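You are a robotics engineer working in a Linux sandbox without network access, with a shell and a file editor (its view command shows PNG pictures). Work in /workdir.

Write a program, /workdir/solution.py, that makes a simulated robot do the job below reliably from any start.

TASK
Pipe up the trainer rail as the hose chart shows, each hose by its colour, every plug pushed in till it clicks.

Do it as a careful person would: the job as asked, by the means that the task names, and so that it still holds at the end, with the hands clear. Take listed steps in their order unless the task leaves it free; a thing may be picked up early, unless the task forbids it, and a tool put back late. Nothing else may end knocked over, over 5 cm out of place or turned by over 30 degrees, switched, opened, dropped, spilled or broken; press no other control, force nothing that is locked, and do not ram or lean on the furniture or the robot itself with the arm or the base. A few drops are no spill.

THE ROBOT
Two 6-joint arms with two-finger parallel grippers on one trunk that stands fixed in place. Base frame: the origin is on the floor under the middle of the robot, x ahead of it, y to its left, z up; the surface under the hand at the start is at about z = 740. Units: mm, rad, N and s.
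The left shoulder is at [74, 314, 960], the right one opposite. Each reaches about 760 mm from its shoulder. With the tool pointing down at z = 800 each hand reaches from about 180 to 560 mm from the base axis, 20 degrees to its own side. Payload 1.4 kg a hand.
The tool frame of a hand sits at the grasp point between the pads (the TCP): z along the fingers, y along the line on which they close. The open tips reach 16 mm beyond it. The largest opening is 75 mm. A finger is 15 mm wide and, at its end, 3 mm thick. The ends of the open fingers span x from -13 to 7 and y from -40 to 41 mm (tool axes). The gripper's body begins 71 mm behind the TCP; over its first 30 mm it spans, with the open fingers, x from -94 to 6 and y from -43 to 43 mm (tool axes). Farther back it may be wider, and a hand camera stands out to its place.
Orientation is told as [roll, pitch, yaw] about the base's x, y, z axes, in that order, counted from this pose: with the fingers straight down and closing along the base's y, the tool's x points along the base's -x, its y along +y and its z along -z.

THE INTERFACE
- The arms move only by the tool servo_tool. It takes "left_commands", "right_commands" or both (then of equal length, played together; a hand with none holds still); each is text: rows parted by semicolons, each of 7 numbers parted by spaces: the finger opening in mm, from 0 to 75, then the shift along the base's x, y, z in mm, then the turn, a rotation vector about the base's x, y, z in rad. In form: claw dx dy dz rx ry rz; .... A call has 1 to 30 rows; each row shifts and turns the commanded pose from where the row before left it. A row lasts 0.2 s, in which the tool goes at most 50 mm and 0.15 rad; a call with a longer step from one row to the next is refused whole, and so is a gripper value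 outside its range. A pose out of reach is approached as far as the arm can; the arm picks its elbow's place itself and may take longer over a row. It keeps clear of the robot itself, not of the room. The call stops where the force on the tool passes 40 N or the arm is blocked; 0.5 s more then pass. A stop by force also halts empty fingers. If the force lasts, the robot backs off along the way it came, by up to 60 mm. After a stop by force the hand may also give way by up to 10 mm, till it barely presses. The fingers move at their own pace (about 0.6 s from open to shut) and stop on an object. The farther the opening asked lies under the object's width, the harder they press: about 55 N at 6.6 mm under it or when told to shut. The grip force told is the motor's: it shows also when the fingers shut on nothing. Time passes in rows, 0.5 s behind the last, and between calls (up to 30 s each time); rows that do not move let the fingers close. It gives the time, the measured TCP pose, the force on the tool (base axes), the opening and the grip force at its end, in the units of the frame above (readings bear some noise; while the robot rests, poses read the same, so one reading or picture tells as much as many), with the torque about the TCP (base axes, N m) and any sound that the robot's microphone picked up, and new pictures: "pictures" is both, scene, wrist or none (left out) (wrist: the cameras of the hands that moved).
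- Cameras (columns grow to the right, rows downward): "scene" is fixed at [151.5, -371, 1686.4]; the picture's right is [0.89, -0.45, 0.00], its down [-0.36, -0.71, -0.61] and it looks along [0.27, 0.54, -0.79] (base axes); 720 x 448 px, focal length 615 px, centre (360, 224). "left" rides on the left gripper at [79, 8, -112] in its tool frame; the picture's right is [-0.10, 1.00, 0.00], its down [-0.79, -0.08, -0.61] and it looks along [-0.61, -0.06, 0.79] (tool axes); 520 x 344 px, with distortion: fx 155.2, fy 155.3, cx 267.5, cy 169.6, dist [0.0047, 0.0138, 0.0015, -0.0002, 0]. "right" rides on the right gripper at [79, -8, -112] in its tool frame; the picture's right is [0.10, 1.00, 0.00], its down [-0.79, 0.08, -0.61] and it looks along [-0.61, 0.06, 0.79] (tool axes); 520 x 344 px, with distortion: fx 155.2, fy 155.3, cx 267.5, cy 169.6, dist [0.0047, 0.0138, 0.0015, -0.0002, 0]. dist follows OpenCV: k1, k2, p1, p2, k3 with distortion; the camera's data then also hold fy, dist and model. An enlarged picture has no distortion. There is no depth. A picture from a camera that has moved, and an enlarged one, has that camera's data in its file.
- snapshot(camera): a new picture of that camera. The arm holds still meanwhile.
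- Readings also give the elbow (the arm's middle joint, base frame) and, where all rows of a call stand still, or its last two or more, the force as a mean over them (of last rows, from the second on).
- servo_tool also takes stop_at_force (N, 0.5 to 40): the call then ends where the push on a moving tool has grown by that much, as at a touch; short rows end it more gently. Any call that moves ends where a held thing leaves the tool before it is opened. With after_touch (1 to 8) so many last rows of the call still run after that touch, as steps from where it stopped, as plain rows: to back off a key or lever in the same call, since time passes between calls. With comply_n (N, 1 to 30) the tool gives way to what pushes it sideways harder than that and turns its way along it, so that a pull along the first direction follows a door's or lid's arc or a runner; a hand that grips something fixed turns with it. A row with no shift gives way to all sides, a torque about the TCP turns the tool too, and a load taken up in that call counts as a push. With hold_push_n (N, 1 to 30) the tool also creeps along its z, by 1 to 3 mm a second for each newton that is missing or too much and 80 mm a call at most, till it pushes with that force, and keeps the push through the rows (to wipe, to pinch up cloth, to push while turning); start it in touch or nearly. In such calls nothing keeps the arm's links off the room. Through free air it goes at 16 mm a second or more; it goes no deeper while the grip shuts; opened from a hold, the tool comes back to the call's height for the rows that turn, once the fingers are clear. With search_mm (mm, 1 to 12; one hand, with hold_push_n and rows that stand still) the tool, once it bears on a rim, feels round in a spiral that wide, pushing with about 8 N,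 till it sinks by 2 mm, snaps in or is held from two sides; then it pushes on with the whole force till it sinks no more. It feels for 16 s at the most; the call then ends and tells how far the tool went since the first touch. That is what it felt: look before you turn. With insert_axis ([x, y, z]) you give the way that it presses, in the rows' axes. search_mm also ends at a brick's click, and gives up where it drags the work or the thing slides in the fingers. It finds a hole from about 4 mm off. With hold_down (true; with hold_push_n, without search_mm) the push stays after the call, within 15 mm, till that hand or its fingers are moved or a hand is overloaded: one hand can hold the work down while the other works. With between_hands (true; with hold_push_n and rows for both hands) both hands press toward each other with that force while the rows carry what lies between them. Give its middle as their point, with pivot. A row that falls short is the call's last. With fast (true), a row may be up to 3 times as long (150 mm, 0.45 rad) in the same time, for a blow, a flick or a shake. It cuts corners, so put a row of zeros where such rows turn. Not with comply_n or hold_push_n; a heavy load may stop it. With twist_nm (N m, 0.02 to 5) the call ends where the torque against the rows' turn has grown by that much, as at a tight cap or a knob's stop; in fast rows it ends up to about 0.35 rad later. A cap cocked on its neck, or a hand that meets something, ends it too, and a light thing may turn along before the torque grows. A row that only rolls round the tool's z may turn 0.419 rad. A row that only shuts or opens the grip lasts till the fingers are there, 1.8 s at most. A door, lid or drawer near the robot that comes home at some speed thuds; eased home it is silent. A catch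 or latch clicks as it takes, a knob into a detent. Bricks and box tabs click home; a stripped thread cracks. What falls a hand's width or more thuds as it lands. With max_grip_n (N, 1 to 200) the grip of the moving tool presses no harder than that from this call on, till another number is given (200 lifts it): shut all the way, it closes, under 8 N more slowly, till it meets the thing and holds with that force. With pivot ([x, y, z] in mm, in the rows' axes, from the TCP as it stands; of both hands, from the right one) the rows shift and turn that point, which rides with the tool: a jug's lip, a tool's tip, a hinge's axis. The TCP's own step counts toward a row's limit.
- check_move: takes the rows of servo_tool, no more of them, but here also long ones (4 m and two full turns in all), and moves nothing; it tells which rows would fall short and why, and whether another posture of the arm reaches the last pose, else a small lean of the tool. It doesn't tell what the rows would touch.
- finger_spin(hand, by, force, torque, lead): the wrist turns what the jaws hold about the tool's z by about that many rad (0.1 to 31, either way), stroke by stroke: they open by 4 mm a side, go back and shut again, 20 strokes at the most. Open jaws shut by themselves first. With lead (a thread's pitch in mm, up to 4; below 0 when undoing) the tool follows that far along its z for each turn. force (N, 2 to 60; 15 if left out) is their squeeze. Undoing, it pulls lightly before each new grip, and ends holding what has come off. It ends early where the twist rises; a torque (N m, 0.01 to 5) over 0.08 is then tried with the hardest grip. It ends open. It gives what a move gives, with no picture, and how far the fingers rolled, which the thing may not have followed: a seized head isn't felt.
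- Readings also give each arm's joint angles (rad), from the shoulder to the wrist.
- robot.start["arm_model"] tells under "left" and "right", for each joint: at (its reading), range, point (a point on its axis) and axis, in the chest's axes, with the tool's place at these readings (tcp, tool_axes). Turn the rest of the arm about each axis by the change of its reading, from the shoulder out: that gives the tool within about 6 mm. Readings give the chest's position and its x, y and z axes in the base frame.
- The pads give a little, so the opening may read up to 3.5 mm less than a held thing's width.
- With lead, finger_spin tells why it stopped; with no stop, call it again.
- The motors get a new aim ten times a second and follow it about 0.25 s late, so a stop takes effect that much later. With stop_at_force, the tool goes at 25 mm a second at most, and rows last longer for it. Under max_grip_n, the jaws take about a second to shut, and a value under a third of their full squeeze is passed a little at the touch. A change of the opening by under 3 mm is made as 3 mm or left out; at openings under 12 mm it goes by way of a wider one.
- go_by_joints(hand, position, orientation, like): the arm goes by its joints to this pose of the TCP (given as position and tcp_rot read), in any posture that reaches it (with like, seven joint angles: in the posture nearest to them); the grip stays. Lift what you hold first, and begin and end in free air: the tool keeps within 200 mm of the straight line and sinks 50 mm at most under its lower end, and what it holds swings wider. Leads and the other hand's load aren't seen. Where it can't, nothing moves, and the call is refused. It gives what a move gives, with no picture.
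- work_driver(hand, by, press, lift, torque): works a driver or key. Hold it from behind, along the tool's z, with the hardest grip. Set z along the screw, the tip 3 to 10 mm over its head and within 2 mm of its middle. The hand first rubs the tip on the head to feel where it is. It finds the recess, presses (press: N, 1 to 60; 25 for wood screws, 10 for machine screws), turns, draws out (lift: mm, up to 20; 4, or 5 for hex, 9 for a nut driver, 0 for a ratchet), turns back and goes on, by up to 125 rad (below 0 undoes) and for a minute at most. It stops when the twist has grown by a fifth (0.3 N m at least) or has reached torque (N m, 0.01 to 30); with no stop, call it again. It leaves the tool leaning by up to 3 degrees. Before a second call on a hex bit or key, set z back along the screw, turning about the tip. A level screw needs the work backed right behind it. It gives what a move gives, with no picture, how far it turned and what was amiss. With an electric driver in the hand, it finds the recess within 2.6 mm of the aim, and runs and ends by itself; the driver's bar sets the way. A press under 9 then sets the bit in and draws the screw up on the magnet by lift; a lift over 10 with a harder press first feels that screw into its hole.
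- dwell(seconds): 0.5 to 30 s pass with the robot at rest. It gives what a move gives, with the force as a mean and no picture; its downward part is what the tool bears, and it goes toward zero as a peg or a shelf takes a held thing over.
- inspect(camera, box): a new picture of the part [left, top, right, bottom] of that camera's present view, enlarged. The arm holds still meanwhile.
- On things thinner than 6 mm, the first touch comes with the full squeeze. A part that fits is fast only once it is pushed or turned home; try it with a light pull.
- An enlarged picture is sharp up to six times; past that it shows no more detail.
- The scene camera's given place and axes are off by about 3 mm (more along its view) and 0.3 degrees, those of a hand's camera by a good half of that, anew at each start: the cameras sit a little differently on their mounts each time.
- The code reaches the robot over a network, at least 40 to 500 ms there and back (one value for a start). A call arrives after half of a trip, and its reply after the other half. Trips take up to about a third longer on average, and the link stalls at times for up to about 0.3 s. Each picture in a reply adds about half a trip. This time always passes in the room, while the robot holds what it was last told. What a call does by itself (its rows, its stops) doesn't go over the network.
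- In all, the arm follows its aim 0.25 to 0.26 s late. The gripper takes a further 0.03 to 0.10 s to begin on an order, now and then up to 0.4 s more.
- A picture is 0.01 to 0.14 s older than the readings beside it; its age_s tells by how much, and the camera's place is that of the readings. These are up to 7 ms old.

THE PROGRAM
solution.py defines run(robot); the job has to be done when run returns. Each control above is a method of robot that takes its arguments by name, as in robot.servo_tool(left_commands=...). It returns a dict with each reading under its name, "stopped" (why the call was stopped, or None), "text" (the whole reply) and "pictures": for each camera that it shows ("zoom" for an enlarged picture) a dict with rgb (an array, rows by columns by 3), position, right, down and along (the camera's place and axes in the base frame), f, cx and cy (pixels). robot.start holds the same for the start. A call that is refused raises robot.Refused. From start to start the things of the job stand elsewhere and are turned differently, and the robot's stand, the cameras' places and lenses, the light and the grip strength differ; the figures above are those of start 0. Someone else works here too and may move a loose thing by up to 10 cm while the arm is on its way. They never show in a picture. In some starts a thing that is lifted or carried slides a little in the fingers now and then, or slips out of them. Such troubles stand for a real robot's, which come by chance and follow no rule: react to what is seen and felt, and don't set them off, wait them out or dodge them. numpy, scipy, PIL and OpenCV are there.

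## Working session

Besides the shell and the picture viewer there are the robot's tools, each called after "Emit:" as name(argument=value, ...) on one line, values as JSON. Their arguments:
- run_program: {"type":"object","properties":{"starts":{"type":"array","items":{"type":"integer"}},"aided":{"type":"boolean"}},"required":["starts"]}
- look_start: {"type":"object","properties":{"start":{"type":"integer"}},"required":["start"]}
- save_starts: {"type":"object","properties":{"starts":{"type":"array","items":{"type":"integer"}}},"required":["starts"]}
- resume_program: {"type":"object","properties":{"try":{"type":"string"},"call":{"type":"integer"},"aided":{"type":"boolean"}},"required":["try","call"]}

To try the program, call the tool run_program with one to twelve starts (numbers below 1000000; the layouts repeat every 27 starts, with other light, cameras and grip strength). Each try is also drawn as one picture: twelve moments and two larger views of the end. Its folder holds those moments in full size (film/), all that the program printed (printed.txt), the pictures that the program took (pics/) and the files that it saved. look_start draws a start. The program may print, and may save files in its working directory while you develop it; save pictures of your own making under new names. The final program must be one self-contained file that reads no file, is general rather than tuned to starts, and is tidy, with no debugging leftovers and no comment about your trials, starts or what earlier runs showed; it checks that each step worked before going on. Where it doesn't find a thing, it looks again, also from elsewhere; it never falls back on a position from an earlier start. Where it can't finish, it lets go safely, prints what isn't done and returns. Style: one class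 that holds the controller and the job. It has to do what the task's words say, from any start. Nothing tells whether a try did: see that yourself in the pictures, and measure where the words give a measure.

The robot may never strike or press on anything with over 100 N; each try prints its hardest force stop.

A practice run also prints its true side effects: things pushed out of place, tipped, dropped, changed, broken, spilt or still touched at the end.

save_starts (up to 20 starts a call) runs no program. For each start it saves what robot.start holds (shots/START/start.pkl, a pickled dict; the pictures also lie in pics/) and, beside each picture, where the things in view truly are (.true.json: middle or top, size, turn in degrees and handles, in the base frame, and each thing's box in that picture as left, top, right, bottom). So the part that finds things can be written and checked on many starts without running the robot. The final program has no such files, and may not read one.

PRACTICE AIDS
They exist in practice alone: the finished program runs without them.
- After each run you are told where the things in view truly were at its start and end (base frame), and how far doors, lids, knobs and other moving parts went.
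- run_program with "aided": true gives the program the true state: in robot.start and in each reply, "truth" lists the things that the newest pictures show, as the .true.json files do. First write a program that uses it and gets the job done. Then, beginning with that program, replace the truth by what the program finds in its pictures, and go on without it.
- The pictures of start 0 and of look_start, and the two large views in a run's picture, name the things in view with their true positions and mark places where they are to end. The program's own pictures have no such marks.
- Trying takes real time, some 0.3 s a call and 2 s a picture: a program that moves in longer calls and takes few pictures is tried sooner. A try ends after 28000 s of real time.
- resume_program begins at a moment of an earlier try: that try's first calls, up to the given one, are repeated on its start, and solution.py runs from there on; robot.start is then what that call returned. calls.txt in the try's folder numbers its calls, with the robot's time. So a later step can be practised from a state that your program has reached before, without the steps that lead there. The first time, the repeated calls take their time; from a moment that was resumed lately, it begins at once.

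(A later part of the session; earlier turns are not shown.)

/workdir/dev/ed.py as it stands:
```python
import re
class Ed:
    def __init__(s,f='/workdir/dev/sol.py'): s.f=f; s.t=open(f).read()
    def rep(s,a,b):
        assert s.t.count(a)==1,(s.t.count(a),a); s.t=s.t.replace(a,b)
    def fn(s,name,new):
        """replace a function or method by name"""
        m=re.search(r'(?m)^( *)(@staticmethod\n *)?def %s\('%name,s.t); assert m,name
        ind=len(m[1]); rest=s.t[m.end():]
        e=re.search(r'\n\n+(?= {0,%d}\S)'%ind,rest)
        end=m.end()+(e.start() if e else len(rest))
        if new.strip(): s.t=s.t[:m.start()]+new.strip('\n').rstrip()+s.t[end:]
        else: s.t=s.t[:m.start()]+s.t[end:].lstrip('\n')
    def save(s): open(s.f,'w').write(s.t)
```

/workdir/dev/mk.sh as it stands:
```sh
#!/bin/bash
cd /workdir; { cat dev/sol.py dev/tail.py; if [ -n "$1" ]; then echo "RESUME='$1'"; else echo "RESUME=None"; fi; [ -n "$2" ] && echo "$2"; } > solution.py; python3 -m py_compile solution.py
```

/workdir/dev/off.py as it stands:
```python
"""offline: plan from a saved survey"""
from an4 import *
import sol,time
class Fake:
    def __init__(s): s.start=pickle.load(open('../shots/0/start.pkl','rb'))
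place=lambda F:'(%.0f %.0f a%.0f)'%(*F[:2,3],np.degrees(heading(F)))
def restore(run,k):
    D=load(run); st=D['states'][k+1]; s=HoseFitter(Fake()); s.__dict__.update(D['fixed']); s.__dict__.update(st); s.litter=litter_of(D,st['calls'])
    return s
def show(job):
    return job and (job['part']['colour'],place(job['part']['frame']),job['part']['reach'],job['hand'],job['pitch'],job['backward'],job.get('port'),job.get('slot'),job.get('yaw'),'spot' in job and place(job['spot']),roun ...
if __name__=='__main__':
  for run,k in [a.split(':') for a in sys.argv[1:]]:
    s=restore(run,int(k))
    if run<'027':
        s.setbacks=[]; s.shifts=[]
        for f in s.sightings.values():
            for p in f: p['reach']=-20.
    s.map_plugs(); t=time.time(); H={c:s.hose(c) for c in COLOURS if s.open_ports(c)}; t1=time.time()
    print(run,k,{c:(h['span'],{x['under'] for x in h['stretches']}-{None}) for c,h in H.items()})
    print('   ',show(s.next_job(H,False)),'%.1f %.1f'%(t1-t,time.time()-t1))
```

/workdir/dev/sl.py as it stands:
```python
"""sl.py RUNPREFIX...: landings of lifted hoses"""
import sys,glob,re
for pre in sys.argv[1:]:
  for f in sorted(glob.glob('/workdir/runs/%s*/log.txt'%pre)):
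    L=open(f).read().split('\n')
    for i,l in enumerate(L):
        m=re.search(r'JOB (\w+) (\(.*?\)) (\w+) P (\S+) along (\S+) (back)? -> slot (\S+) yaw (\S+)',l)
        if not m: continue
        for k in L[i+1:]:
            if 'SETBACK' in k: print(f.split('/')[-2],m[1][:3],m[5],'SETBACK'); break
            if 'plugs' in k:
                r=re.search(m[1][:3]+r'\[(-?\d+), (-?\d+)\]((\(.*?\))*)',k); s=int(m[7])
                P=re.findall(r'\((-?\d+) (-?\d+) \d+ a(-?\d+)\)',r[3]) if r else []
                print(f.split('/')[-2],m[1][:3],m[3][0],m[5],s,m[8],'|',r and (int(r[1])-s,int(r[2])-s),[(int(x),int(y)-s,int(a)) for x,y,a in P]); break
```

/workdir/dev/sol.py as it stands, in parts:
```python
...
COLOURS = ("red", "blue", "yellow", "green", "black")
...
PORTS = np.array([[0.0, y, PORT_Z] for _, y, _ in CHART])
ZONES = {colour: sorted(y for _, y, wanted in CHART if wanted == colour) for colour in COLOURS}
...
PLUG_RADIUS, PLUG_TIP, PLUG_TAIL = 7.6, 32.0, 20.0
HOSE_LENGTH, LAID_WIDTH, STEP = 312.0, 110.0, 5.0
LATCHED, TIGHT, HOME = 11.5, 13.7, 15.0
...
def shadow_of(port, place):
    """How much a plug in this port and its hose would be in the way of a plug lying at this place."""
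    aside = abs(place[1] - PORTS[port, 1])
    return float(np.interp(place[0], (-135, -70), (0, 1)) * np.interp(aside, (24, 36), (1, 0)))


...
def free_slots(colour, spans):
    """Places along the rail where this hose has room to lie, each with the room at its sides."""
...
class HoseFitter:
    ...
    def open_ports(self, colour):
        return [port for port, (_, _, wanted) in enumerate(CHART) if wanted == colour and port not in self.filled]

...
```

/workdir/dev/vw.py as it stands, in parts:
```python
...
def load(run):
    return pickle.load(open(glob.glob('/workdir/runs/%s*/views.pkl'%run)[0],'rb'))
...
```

View /workdir/dev/m1.png

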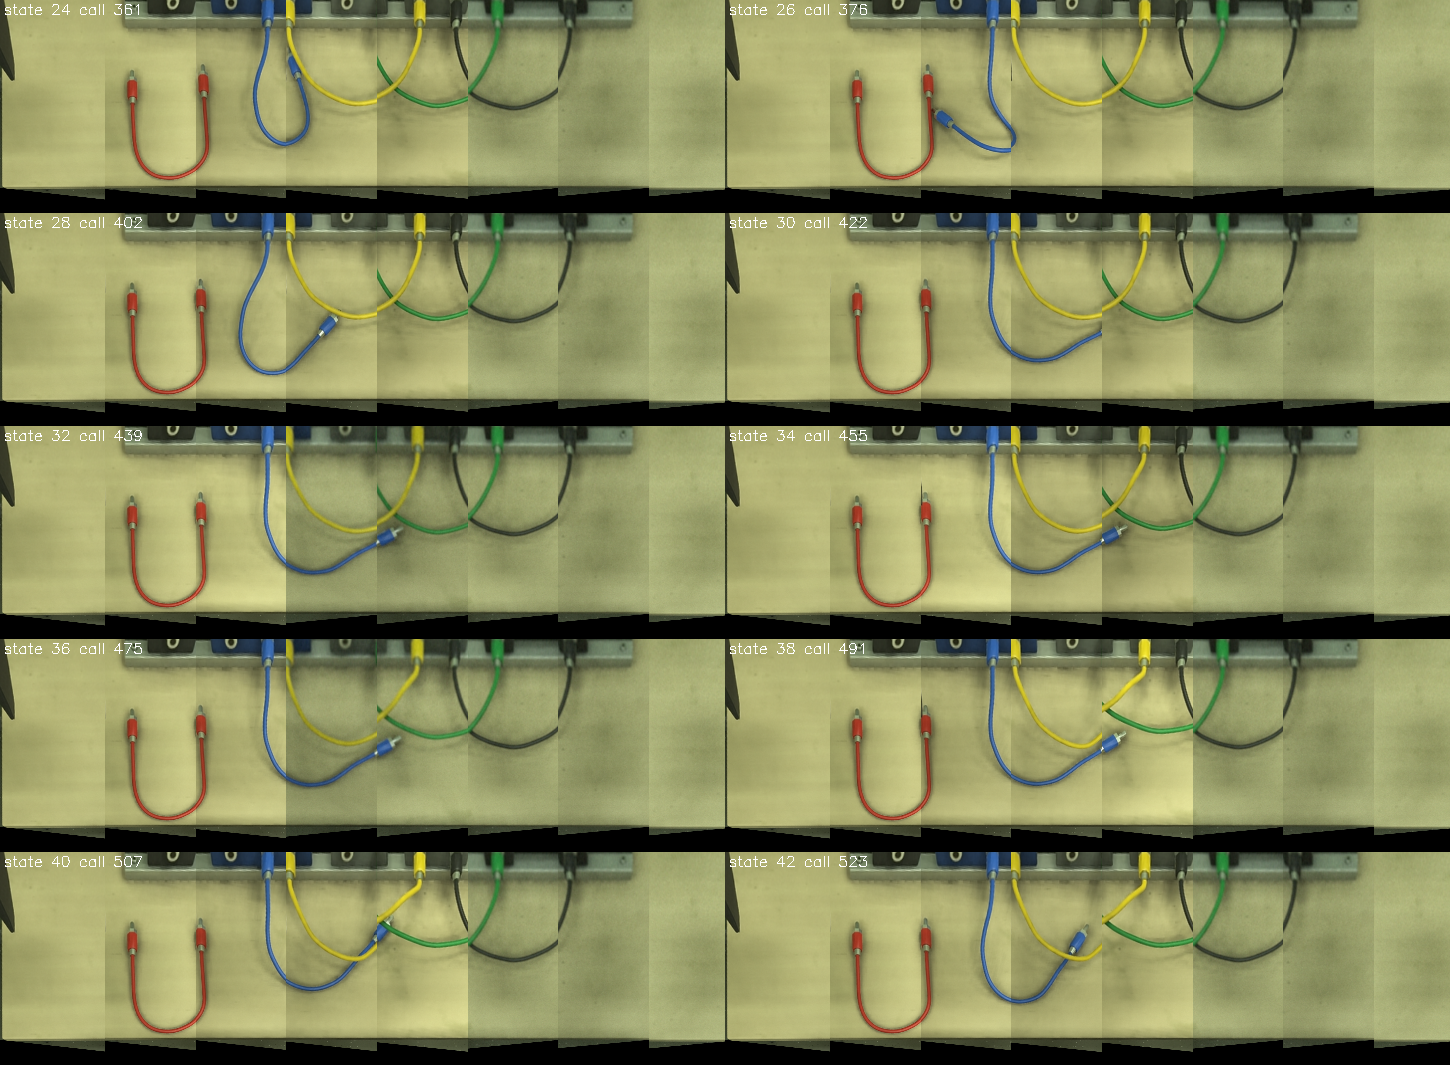

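View /workdir/dev/m.png

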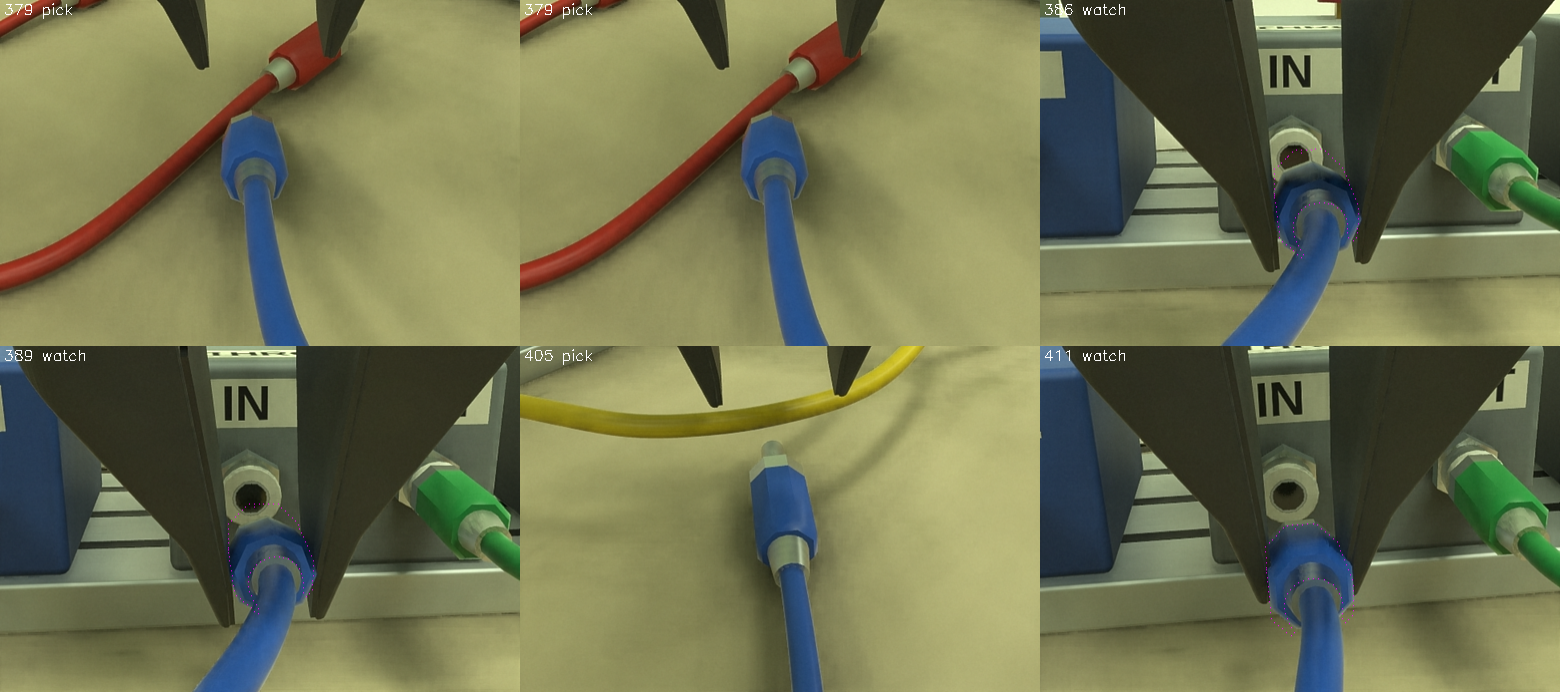

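```bash
cd /workdir/dev; sed -n '/\[2[7-9][0-9] /,/\[4[6-9][0-9] /p' ../runs/032_start27/log.txt | grep -v "servo\|watch" | cut -c1-220 | head -60; python3 vw.py 032_start27 map 18 20 22 24 26 28 30 32
```

```text
[275 450s]   push (21, -4, 0) True tip [16.6, 0.8, -0.5]
[280 454s]   depth 3 14.2 share 0.98 reg 292/298 d0.4
[280 454s] --- state 16
[286 463s] plugs red[-36, 68](-88 6 6 a32)(-96 50 7 a-18) blu[-194, -67](-80 -67 7 a4)(-52 -183 7 a8) missing 0
[286 463s] JOB blue (-80 -67 7 a4) left P 0.5 along 0  -> 2 cost 23 cpu 0.3
[291 472s]   pick True reg 121/124 d0.3 gap 14.2 tool (-84 -69 17 a-176) pad [2.1, -0.0, -0.3]
[303 490s]   push (21, -4, 0) True tip [15.1, 0.2, -0.4]
[308 495s]   depth 2 15.0 share 0.60 reg 277/282 d0.7
[308 495s] --- state 18
[316 508s] plugs red[-35, 68](-88 6 6 a32)(-95 50 7 a-18) blu[-228, -143](-51 -190 7 a35) missing 0
[316 508s] JOB blue (-131 -228 8 a7) left P 0.15 along r70  -> (-160 -288 8 a0) cost 56 cpu 0.2
[321 515s]   pick True reg 138/138 d0.5 gap 4.2 tool (-129 -229 17 a-177) pad [4.8, 0.0, -0.9]
[326 524s] --- state 20
[330 530s] plugs red[-35, 68](-88 6 6 a32)(-95 50 7 a-18) blu[-291, -150](-82 -291 7 a-23)<yel missing 0
[330 530s] JOB blue (-123 -273 8 a-23) left P 0.15 along r25  -> (-215 -293 8 a0) cost 52 cpu 0.2
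[336 540s]   pick True reg 55/57 d0.4 gap 3.4 tool (-115 -271 23 a148) pad [8.9, -0.1, 4.6]
[339 548s]   carry FAILED gap 3.2
[341 556s]   SETBACK
[341 556s] --- state 22
[348 566s] plugs red[-35, 68](-88 6 6 a32)(-95 50 7 a-18) blu[-265, -142](-76 -265 7 a-12)<yel missing 0
[348 566s] JOB blue (-149 -247 8 a-22) left P 0.15 along r55  -> (-170 -107 8 a0) cost 70 cpu 0.2
[353 574s]   pick True reg 72/74 d0.2 gap 4.0 tool (-151 -247 18 a158) pad [1.1, -0.0, -0.3]
[359 586s] --- state 24
[363 591s] plugs red[-35, 68](-88 6 6 a32)(-95 50 7 a-18) blu[-239, -162]<yel missing 1
[363 591s] NO JOB
[367 596s]   depth 4 None share 0.00 reg 267/272 d1.0
[371 600s]   depth 4 None share 0.00 reg 296/299 d1.1
[375 604s]   depth 4 None share 0.00 reg 262/265 d1.4
[378 606s]   depth 4 None share 0.00 reg 283/288 d1.1
[378 606s] --- state 26
[395 635s] plugs red[-36, 68](-89 6 7 a32)(-95 49 7 a-17) blu[-239, -163](-42 -165 7 a57) missing 0
[395 635s] JOB blue (-128 -238 8 a-12) left P 0.15 along r100  -> (-190 -98 8 a0) cost 91 cpu 0.2
[401 645s]   pick True reg 120/120 d0.4 gap 4.0 tool (-125 -240 21 a164) pad [6.1, 0.0, 2.8]
[407 657s] --- state 28
[411 662s] plugs red[-36, 68](-89 6 7 a32)(-95 49 7 a-17) blu[-221, -185](-60 -185 6 a27) missing 0
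[411 662s] JOB blue (-143 -220 8 a12) left P 0.15 along r70  -> (-185 -100 8 a0) cost 94 cpu 0.2
[417 671s]   pick True reg 104/104 d0.3 gap 4.0 tool (-145 -221 18 a-172) pad [0.1, 0.0, -0.5]
[423 683s] --- state 30
[427 688s] plugs red[-36, 68](-89 6 7 a32)(-95 49 7 a-17) blu[-208, -138](-71 -177 6 a24) missing 0
[427 688s] JOB blue (-71 -177 6 a24) left P 0.5 along 0  -> 4 cost 58 cpu 0.1
[432 695s]   pick True reg 159/162 d0.7 gap 14.2 tool (-79 -179 17 a-156) pad [-0.3, 0.0, -0.5]
[447 718s]   push (21, -4, 0) True tip [13.8, -0.0, 0.6]
[452 723s]   depth 4 14.7 share 0.96 reg 238/241 d0.5
[452 723s] --- state 32
[457 731s] plugs red[-36, 68](-89 6 7 a32)(-95 49 7 a-17) missing 0
[457 731s] JOB red (-89 6 7 a32) left P 0.5 along 0  -> 1 cost 0 cpu 0.3
[462 739s]   pick True reg 55/55 d0.5 gap 14.2 tool (-93 5 18 a-149) pad [2.8, -0.0, -0.2]
```

View /workdir/dev/m.png

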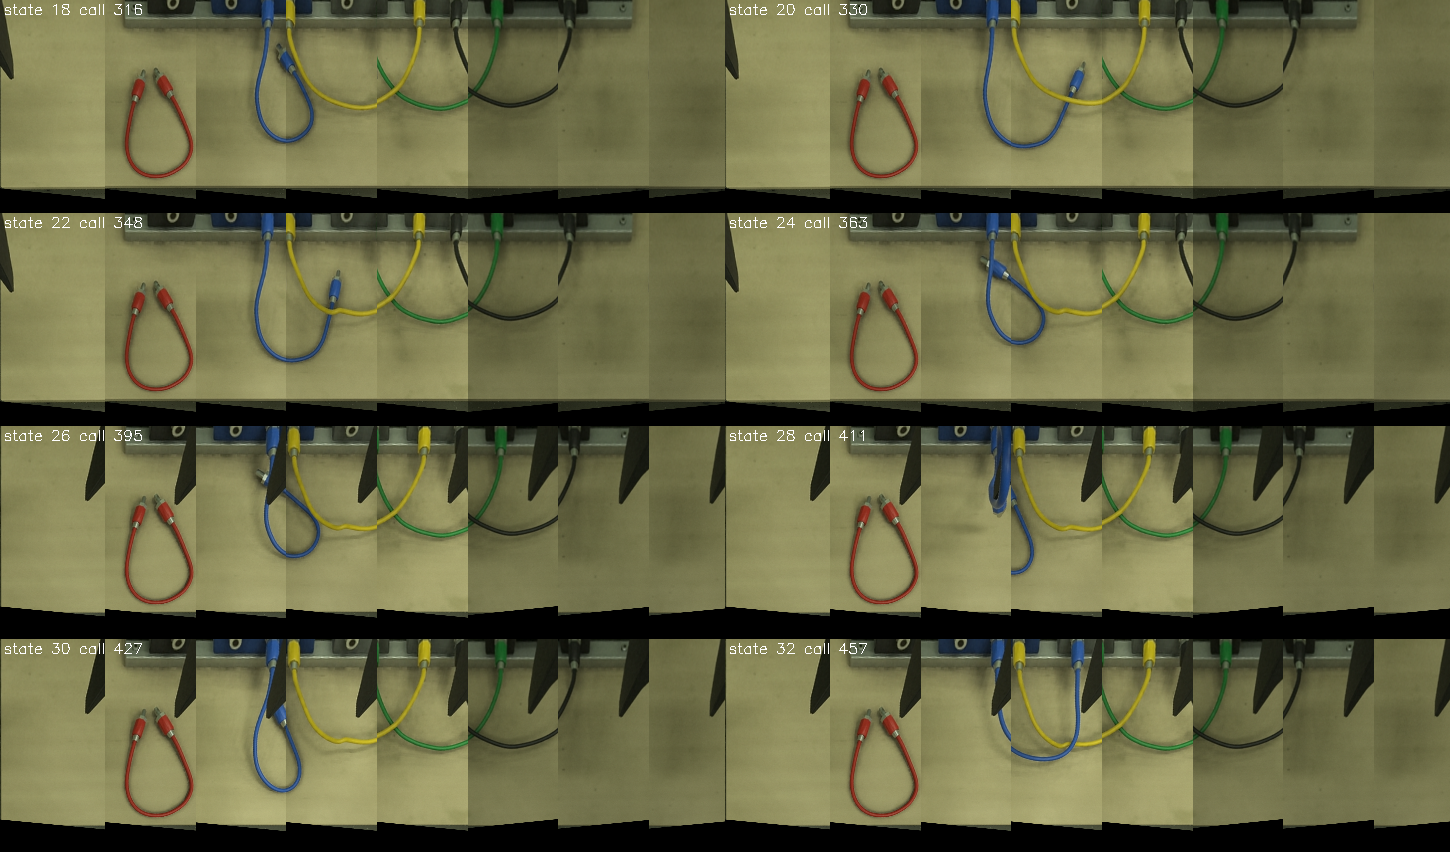

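```bash
cd /workdir/dev; cat pl.py; python3 pl.py > pl_old.txt; cat pl_old.txt | cut -c1-200; python3 sl.py 032 | cut -c1-200
```

```text
"""plans for all layouts from truth"""
from sol import *
import pickle,json,glob,time
R=pickle.load(open('rails.pkl','rb'))
for n in range(27):
    T={}
    for f in glob.glob(f'../shots/{n}/pics/*.true.json'):
        for t in json.load(open(f))['things']: T[(t['name'],tuple(t['centre']))]=t
    x0,y0,a=R[n]; ys={}
    for t in T.values():
        c=t['name'].split()[0]
        if c in COLOURS: ys.setdefault(c,[]).extend([t['centre'][1]-y0] if 'plug' in t['name'] else [q[1]-y0 for q in t.get('corners',[])][:0]+[t['centre'][1]-y0-45,t['centre'][1]-y0+45])
    spans={c:(round(min(v)),round(max(v))) for c,v in ys.items()}; out=[]; t0=time.time()
    while spans and len(out)<14:
        c,s=first_step(spans,set(),{})
        if s is None: t=trouble(c,spans,set()); out.append(c[:3].upper()+('!%d'%t if t else '')); del spans[c]
        else: out.append('%s>%d'%(c[:3],s)); spans[c]=(s-55,s+57)
    print(n,' '.join(out),'%.1fs'%(time.time()-t0))
0 bla>-720 red>30 YEL BLU RED GRE BLA 0.0s
1 red>140 gre>-290 BLA GRE YEL BLU RED 0.0s
2 red>140 YEL!15 BLU bla>-60 GRE bla>-620 RED BLA 0.0s
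3 gre>-590 bla>-740 red>160 YEL BLU RED GRE BLA 0.0s
4 bla>-730 red>150 YEL BLU RED GRE BLA 0.0s
5 bla>-710 GRE BLA red>160 YEL BLU RED 0.0s
6 gre>-260 red>140 BLA GRE YEL BLU RED 0.0s
7 bla>-750 red>30 YEL BLU RED GRE BLA 0.0s
8 blu>-90 red>60 BLA gre>-380 GRE YEL BLU RED 0.0s
9 red>50 gre>-350 BLA GRE YEL BLU RED 0.0s
10 bla>-800 red>-510 YEL BLU red>-60 RED GRE BLA 0.0s
11 red>60 bla>-800 YEL BLU RED GRE BLA 0.0s
12 blu>0 red>140 gre>-330 BLA GRE YEL BLU RED 0.0s
13 bla>-720 blu>-30 red>120 YEL BLU RED GRE BLA 0.0s
14 red>140 gre>-780 BLA gre>-360 GRE YEL BLU RED 0.0s
15 bla>-690 blu>-20 red>130 YEL BLU RED GRE BLA 0.0s
16 red>70 YEL BLU RED gre>-630 bla>-780 GRE BLA 0.0s
17 gre>-590 bla>-740 blu>20 red>150 YEL BLU RED GRE BLA 0.0s
18 red>160 YEL BLU bla>-60 GRE bla>-620 RED BLA 0.0s
19 bla>-730 blu>30 red>160 YEL BLU RED GRE BLA 0.0s
20 red>140 blu>-10 YEL BLU RED bla>-800 GRE BLA 0.0s
21 bla>-710 red>140 GRE BLA blu>-20 YEL BLU RED 0.0s
22 bla>-730 GRE BLA red>150 YEL BLU RED 0.0s
23 gre>-630 bla>-780 red>-480 YEL BLU red>-60 RED GRE BLA 0.0s
24 bla>-740 red>140 YEL BLU RED GRE BLA 0.0s
25 gre>-560 bla>-710 red>150 YEL BLU RED GRE BLA 0.0s
26 BLA blu>0 red>140 gre>-360 GRE YEL BLU RED 0.0s
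032_start27 bla r 0 -720 0.0 | (-26, 76) [(-83, 50, -17), (-80, -14, 6)]
032_start27 red l r140 30 1.6 | (-66, 38) [(-88, -24, 32), (-96, 20, -18)]
032_start32 bla r 0 -720 0.0 | (-20, 80) [(-87, -10, 6), (-85, 52, -18)]
032_start32 yel l 0 -400 0.0 | (6, 103) [(-115, 6, 0), (-95, 50, -35)]
032_start32 red l r150 160 1.6 | (-51, 56) [(-94, 5, 45), (-88, 53, -4)]
032_start42 yel l 0 -180 0.0 | (-73, 51) [(-96, 51, 1), (-105, -72, 2)]
032_start42 red l 0 160 0.0 | (-59, 53) [(-93, 53, 0), (-87, -39, 12)]
032_start42 gre r r160 -350 1.6 | (-55, 66) [(-96, 66, 2), (-80, -31, 19)]
032_start45 yel l 0 -160 0.0 | (-4, 94) [(-102, 7, 6), (-91, 52, -27)]
032_start45 blu l r160 140 1.6 | (-53, 48) [(-91, -7, -43), (-97, -45, 9)]
032_start45 red l 0 10 0.0 | (-70, 49) [(-97, 49, 1), (-88, -65, 2)]
032_start45 gre r 0 -340 0.0 | (-15, 95) [(-100, -15, -6), (-81, 50, -27)]
032_start45 blu l r170 -130 -1.6 | (-52, 58) [(-87, 10, -35), (-98, -48, 5)]
032_start46 yel l r160 -160 -1.6 | (-52, 60) [(-87, -41, 12), (-87, 43, -13)]
032_start46 blu l r140 0 -1.6 | (-48, 57) [(-83, 13, -34), (-94, -37, 11)]
032_start46 red l r160 140 -1.6 | (-62, 53) [(-92, 49, -4), (-81, -35, 21)]
032_start46 bla r r160 -720 1.6 | (-72, 54) [(-81, 30, -19), (-99, -72, -5)]
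032_start48 red l r160 140 1.6 | (-52, 47) [(-90, -30, 24), (-83, 6, -32)]
032_start48 gre l -4 -360 0.0 | (-21, 78) [(-84, -17, 3), (-80, 48, -21)]
032_start48 blu l 0 -10 0.0 | (-10, 95) [(-99, -10, -3), (-82, 48, -28)]
032_start49 bla r r160 -730 -1.6 | (-47, 59) [(-83, -15, 26), (-98, 48, -11)]
032_start49 red l 0 150 0.0 | (-63, 53) [(-96, 53, 2), (-85, -49, 11)]
032_start50 gre r 0 -630 0.0 | (2, 98) [(-87, 52, -28), (-103, 4, 3)]
032_start50 bla r 0 -720 0.0 | (-15, 86) [(-93, -6, 7), (-88, 53, -19)]
032_start50 yel l r160 -450 -1.6 | (-64, 54) [(-95, -64, 1), (-82, 34, -14)]
032_start50 blu l r160 -240 -1.6 | (-60, 54) [(-84, 35, -17), (-90, -54, 6)]
032_start51 red l r160 140 1.6 | (-44, 59) [(-88, -20, 20), (-89, 34, -20)]
032_start51 gre r 0 -650 0.0 | (-84, 17) [(-88, 9, -5), (-82, -49, 24)]
032_start51 gre r r160 -780 -1.6 | (-60, 53) [(-96, -59, 3), (-81, 33, -17)]
032_start52 yel l 0 -170 0.0 | (-74, 52) [(-102, -74, -3), (-95, 52, 2)]
032_start52 red l r160 150 1.6 | (-55, 57) [(-82, 42, -14), (-88, -43, 14)]
032_start52 gre r r160 -780 1.6 | (-68, 54) [(-86, 29, -21), (-97, -68, -4)]
032_start52 gre r r170 -360 1.6 | (-61, 50) [(-98, 47, -8), (-75, -34, 20)]
```

```bash
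cd /workdir/dev; cp sol.py sol_v3.py; cat > e1.py <<'EOF'
from ed import Ed
e=Ed()
e.fn('trouble','''
def crowding(span, colour):
    """The cost of a loose hose that spans this stretch of the rail, for lying under or beside a fitted one."""
    right, left = ZONES[colour]
    return min(max(3 * (min(span[1], left + 34) - max(span[0], right - 34)), 0), 75)


def trouble(colour, spans, covers):
    """How much the other hoses would be in the way if this one were fitted now. Spans: where the loose ones lie."""
    (low, high), (right, left) = spans[colour], ZONES[colour]
    middle, goal = (low + high) / 2, (right + left) / 2
    second_plug = high if middle > goal else low
    dragged = sorted((second_plug, min(max(second_plug, left - 240), right + 240)))
    cost = 0
    for other in set(COLOURS) - {colour}:
        a, b = spans.get(other, ZONES[other])
        if other in spans:
            cost += crowding((a, b), colour) + 12 * ((other, colour) in covers)
            cost += 60 * (min(middle, goal) < (a + b) / 2 < max(middle, goal))
        else:
            cost += 60 * (dragged[0] < b + 22 and dragged[1] > a - 22)
    return cost
''')
e.rep('''            if len(seen) < 3000:
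                lifting = 25 + 35 * any(under == colour for _, under in covers)
                options += [(slot, lifting + 0.3 * (95 - room) + 0.01 * abs(slot - (low + high) / 2),
                             {**rest, colour: (slot - LAID_WIDTH / 2, slot + LAID_WIDTH / 2)})
                            for slot, room in free_slots(colour, spans)
                            if 30 < max(slot - low, high - slot) - LAID_WIDTH / 2 < 650]
''','''            for slot, room in free_slots(colour, spans) if len(seen) < 3000 else ():
                laid = (slot - LAID_WIDTH / 2, slot + LAID_WIDTH / 2)
                if 30 < max(laid[0] - low, high - laid[1]) < 650:
                    price = (25 + 35 * any(under == colour for _, under in covers) + 0.3 * (95 - room)
                             + sum(crowding(laid, other) for other in COLOURS if other not in spans)
                             + 0.01 * abs(slot - (low + high) / 2))
                    options.append((slot, price, {**rest, colour: laid}))
''')
e.rep('''def finger_points(opening, side):''','''def loop_of(colour):
    """The half ellipse in which a fitted hose stands out from the rail, seen from above."""
    right, left = ZONES[colour]
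    half, angles = (left - right) / 2, np.linspace(0, np.pi, 60)
    bulge = np.sqrt(2 * (HOSE_LENGTH / np.pi) ** 2 - half ** 2)
    return np.c_[HOME - PLUG_TIP - PLUG_TAIL - bulge * np.sin(angles), right + half + half * np.cos(angles)]


def finger_points(opening, side):''')
e.fn('shadow','''
    def shadow(self, frame):
        """How much the fitted plugs and their hoses are in the way of a hand at this place."""
        shadows = [shadow_of(port, frame[:3, 3]) for port in self.filled]
        for colour in COLOURS:
            if not self.open_ports(colour):
                distance = np.linalg.norm(loop_of(colour) - frame[:2, 3], axis=1).min()
                shadows.append(np.interp(distance, (18, 34), (1.2, 0)))
        return max(shadows, default=0)
''')
e.fn('snag','''
    def snag(self, stretches, reach):
        """The cost of lifting a hose at this reach, for the hoses that lie on it just behind.

        A loose one slides off, and a fitted one does no harm to a plug whose port lies within its loop.
        """
        costs = [0]
        for stretch in stretches:
            if stretch["under"] and reach - 10 < stretch["reach"] < reach + 85:
                right, left = ZONES[stretch["under"]]
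                within = reach < 0 and all(right < PORTS[port, 1] < left for port in self.open_ports(stretch["colour"]))
                costs.append(10 if within or len(self.open_ports(stretch["under"])) == 2 else 70)
        return max(costs)
''')
e.save()
EOF
python3 e1.py; python3 pl.py > pl_new.txt; diff pl_old.txt pl_new.txt | grep '^[<>]' | sort -k2,2n -s | cut -c1-150; python3 off.py 032_start27:16 032_start27:18 032_start27:20 032_start27:22 032_start45:20 032_start45:24 032_start45:28 032_start45:30 032_start45:42 | cut -c1-250
```

```text
< 0 bla>-720 red>30 YEL BLU RED GRE BLA 0.0s
> 0 bla>-720 red>30 GRE BLA YEL!30 BLU RED 0.0s
< 2 red>140 YEL!15 BLU bla>-60 GRE bla>-620 RED BLA 0.0s
> 2 red>140 yel>-380 BLU YEL bla>-60 GRE bla>-620 RED BLA 0.0s
< 7 bla>-750 red>30 YEL BLU RED GRE BLA 0.0s
> 7 bla>-750 red>140 GRE BLA blu>0 YEL BLU RED 0.0s
< 8 blu>-90 red>60 BLA gre>-380 GRE YEL BLU RED 0.0s
> 8 yel>-160 blu>-10 red>140 gre>-350 BLA GRE YEL BLU RED 0.0s
< 16 red>70 YEL BLU RED gre>-630 bla>-780 GRE BLA 0.0s
> 16 red>70 gre>-630 bla>-780 YEL BLU RED GRE BLA 0.0s
< 18 red>160 YEL BLU bla>-60 GRE bla>-620 RED BLA 0.0s
> 18 red>160 yel>-160 gre>-330 BLA GRE YEL BLU RED 0.0s
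< 23 gre>-630 bla>-780 red>-480 YEL BLU red>-60 RED GRE BLA 0.0s
> 23 yel>-160 blu>-10 red>140 gre>-310 BLA GRE YEL BLU RED 0.0s
< 26 BLA blu>0 red>140 gre>-360 GRE YEL BLU RED 0.0s
> 26 blu>0 red>140 gre>-360 BLA GRE YEL BLU RED 0.0s
032_start27 16 {'red': ((-36, 68), set()), 'blue': ((-194, -67), set())}
    ('blue', '(-80 -67 a4)', -20.0, 'left', 0.5, False, 2, None, None, False, 23) 0.2 0.3
032_start27 18 {'red': ((-35, 68), set()), 'blue': ((-228, -143), set())}
    ('blue', '(-159 -219 a-36)', 100.0, 'left', 0.15, False, None, None, None, '(-190 -99 a0)', 61) 0.2 0.2
032_start27 20 {'red': ((-35, 68), set()), 'blue': ((-291, -150), {'yellow'})}
    ('blue', '(-82 -291 a-23)', -20.0, 'left', 0.5, False, 4, None, None, False, 10) 0.2 0.1
032_start27 22 {'red': ((-35, 68), set()), 'blue': ((-265, -142), {'yellow'})}
    ('blue', '(-76 -265 a-12)', -20.0, 'left', 0.5, False, 4, None, None, False, 10) 0.2 0.1
032_start45 20 {'red': ((-61, 59), set()), 'blue': ((87, 188), set())}
    ('red', '(-88 -55 a2)', -20.0, 'left', 0.5, False, 1, None, None, False, 0) 0.2 0.3
032_start45 24 {'red': ((-61, 59), set()), 'blue': ((-222, -138), set())}
    ('blue', '(-146 -221 a-10)', 70.0, 'left', 0.15, False, None, None, None, '(-185 -101 a0)', 74) 0.2 0.2
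032_start45 28 {'red': ((-56, 59), set()), 'blue': ((-253, -114), set())}
    ('blue', '(-154 -233 a-41)', 10.0, 'left', 0.15, False, None, None, None, '(-200 -293 a0)', 68) 0.2 0.3
032_start45 30 {'red': ((-56, 59), set()), 'blue': ((-347, -161), set())}
    ('blue', '(-132 -347 a-61)', -20.0, 'right', 0.5, False, 4, None, None, False, 71) 0.2 0.2
032_start45 42 {'red': ((-56, 59), set()), 'blue': ((-292, -144), {'yellow'})}
    ('blue', '(-96 -292 a-32)', -20.0, 'right', 0.62, False, 4, None, None, False, 34) 0.2 0.0
```

```bash
cd /workdir/dev; ls ../shots | wc -l; python3 - <<'EOF'
import json,glob,cv2,numpy as np
ims=[]
for n in range(27):
    f=glob.glob(f'../shots/{n}/pics/*scene.png')[0]; im=cv2.imread(f)
    T=json.load(open(f.replace('.png','.true.json')))['things']
    names=[t['name'] for t in T]
    c=im[70:400,420:720]; c=cv2.resize(c,None,fx=.72,fy=.72,interpolation=cv2.INTER_AREA); cv2.putText(c,str(n),(3,14),0,.5,(255,255,255)); ims.append(c)
print(set(names))
ims+= [0*ims[0]]
cv2.imwrite('m.png',np.vstack([np.hstack(ims[k:k+7]) for k in range(0,28,7)]))
EOF
```

```text
40
{'yellow hose plug', 'black hose plug', 'yellow hose', 'green hose', 'black hose', 'blue hose plug', 'red hose plug', 'red hose', 'blue hose', 'green hose plug'}
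```

View /workdir/dev/m.png

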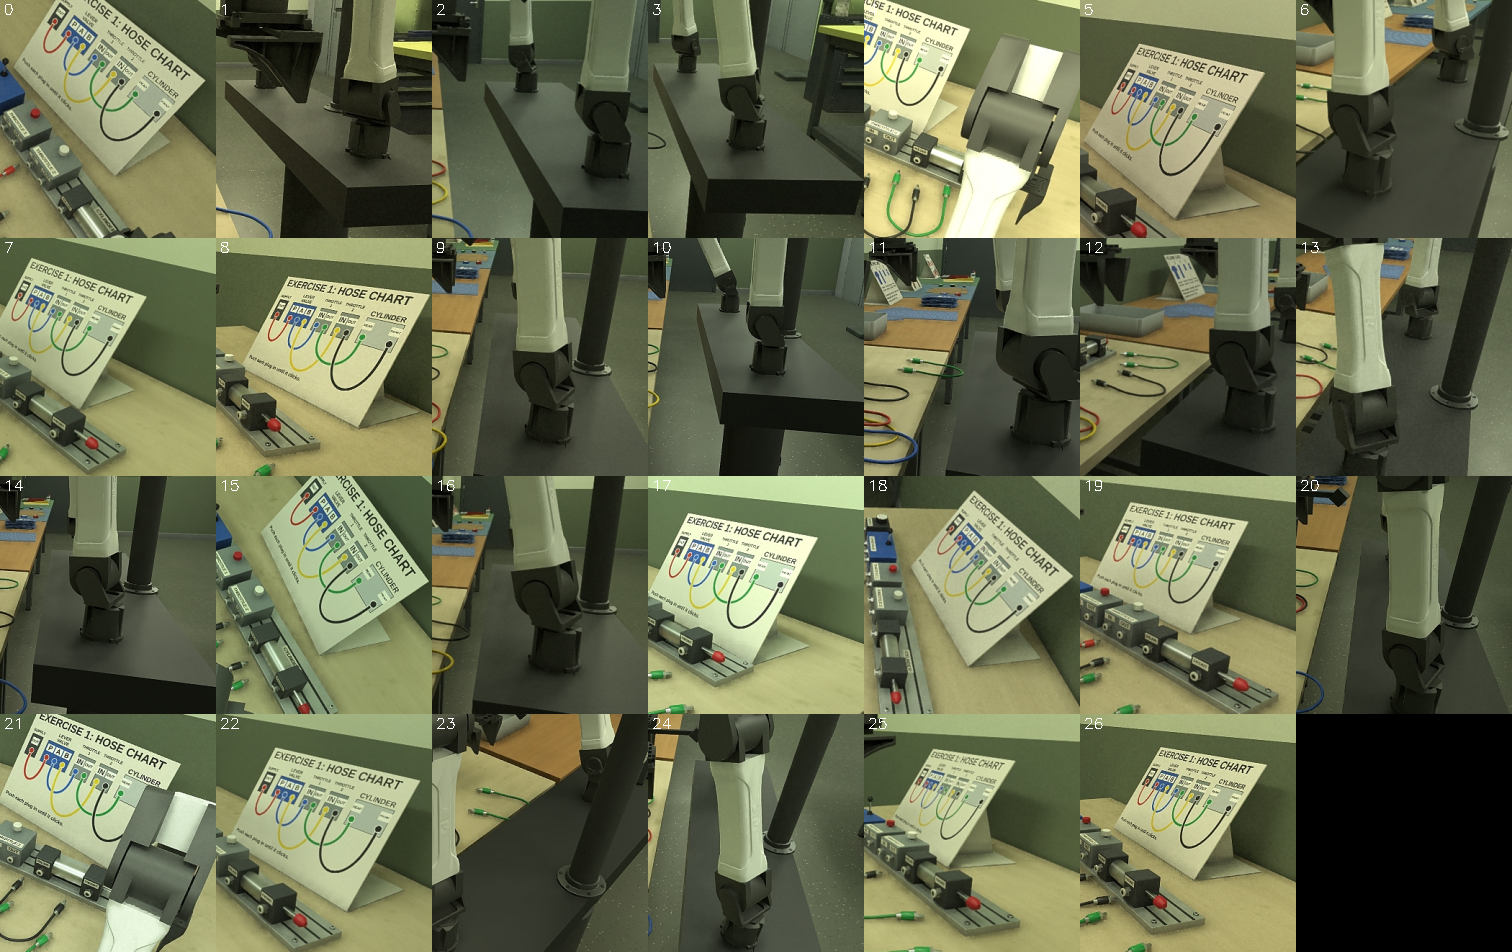

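```bash
cd /workdir/dev; python3 - <<'EOF'
import json,glob,cv2,numpy as np
ims=[]
for n in (1,2,3,6,9,10,11,12,13,14,16,20,23,24):
    f=glob.glob(f'../shots/{n}/pics/*scene.png')[0]; im=cv2.imread(f)
    c=im[40:370,0:300].copy(); cv2.putText(c,str(n),(3,14),0,.5,(255,255,255)); ims.append(c)
ims+= [0*ims[0]]
cv2.imwrite('m.png',np.vstack([np.hstack(ims[k:k+5]) for k in range(0,15,5)]))
EOF
```

```text
(no output)
```

View /workdir/dev/m.png

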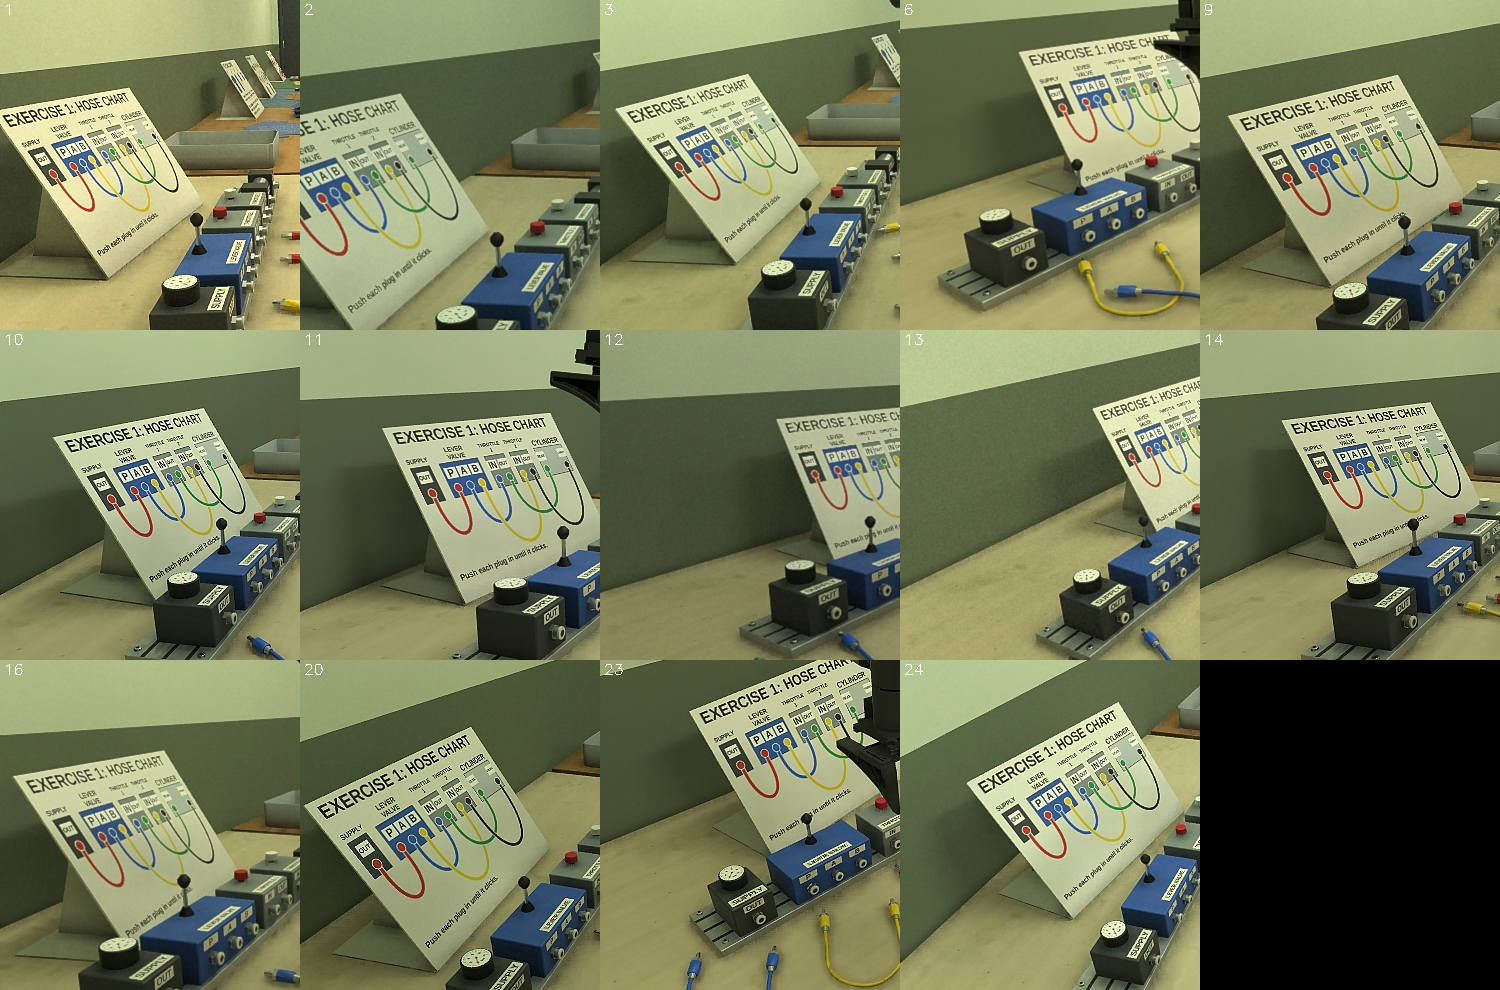

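```bash
cd /workdir/dev; ./mk.sh "" "MAX_JOBS=30"
```

```text
(no output)
```

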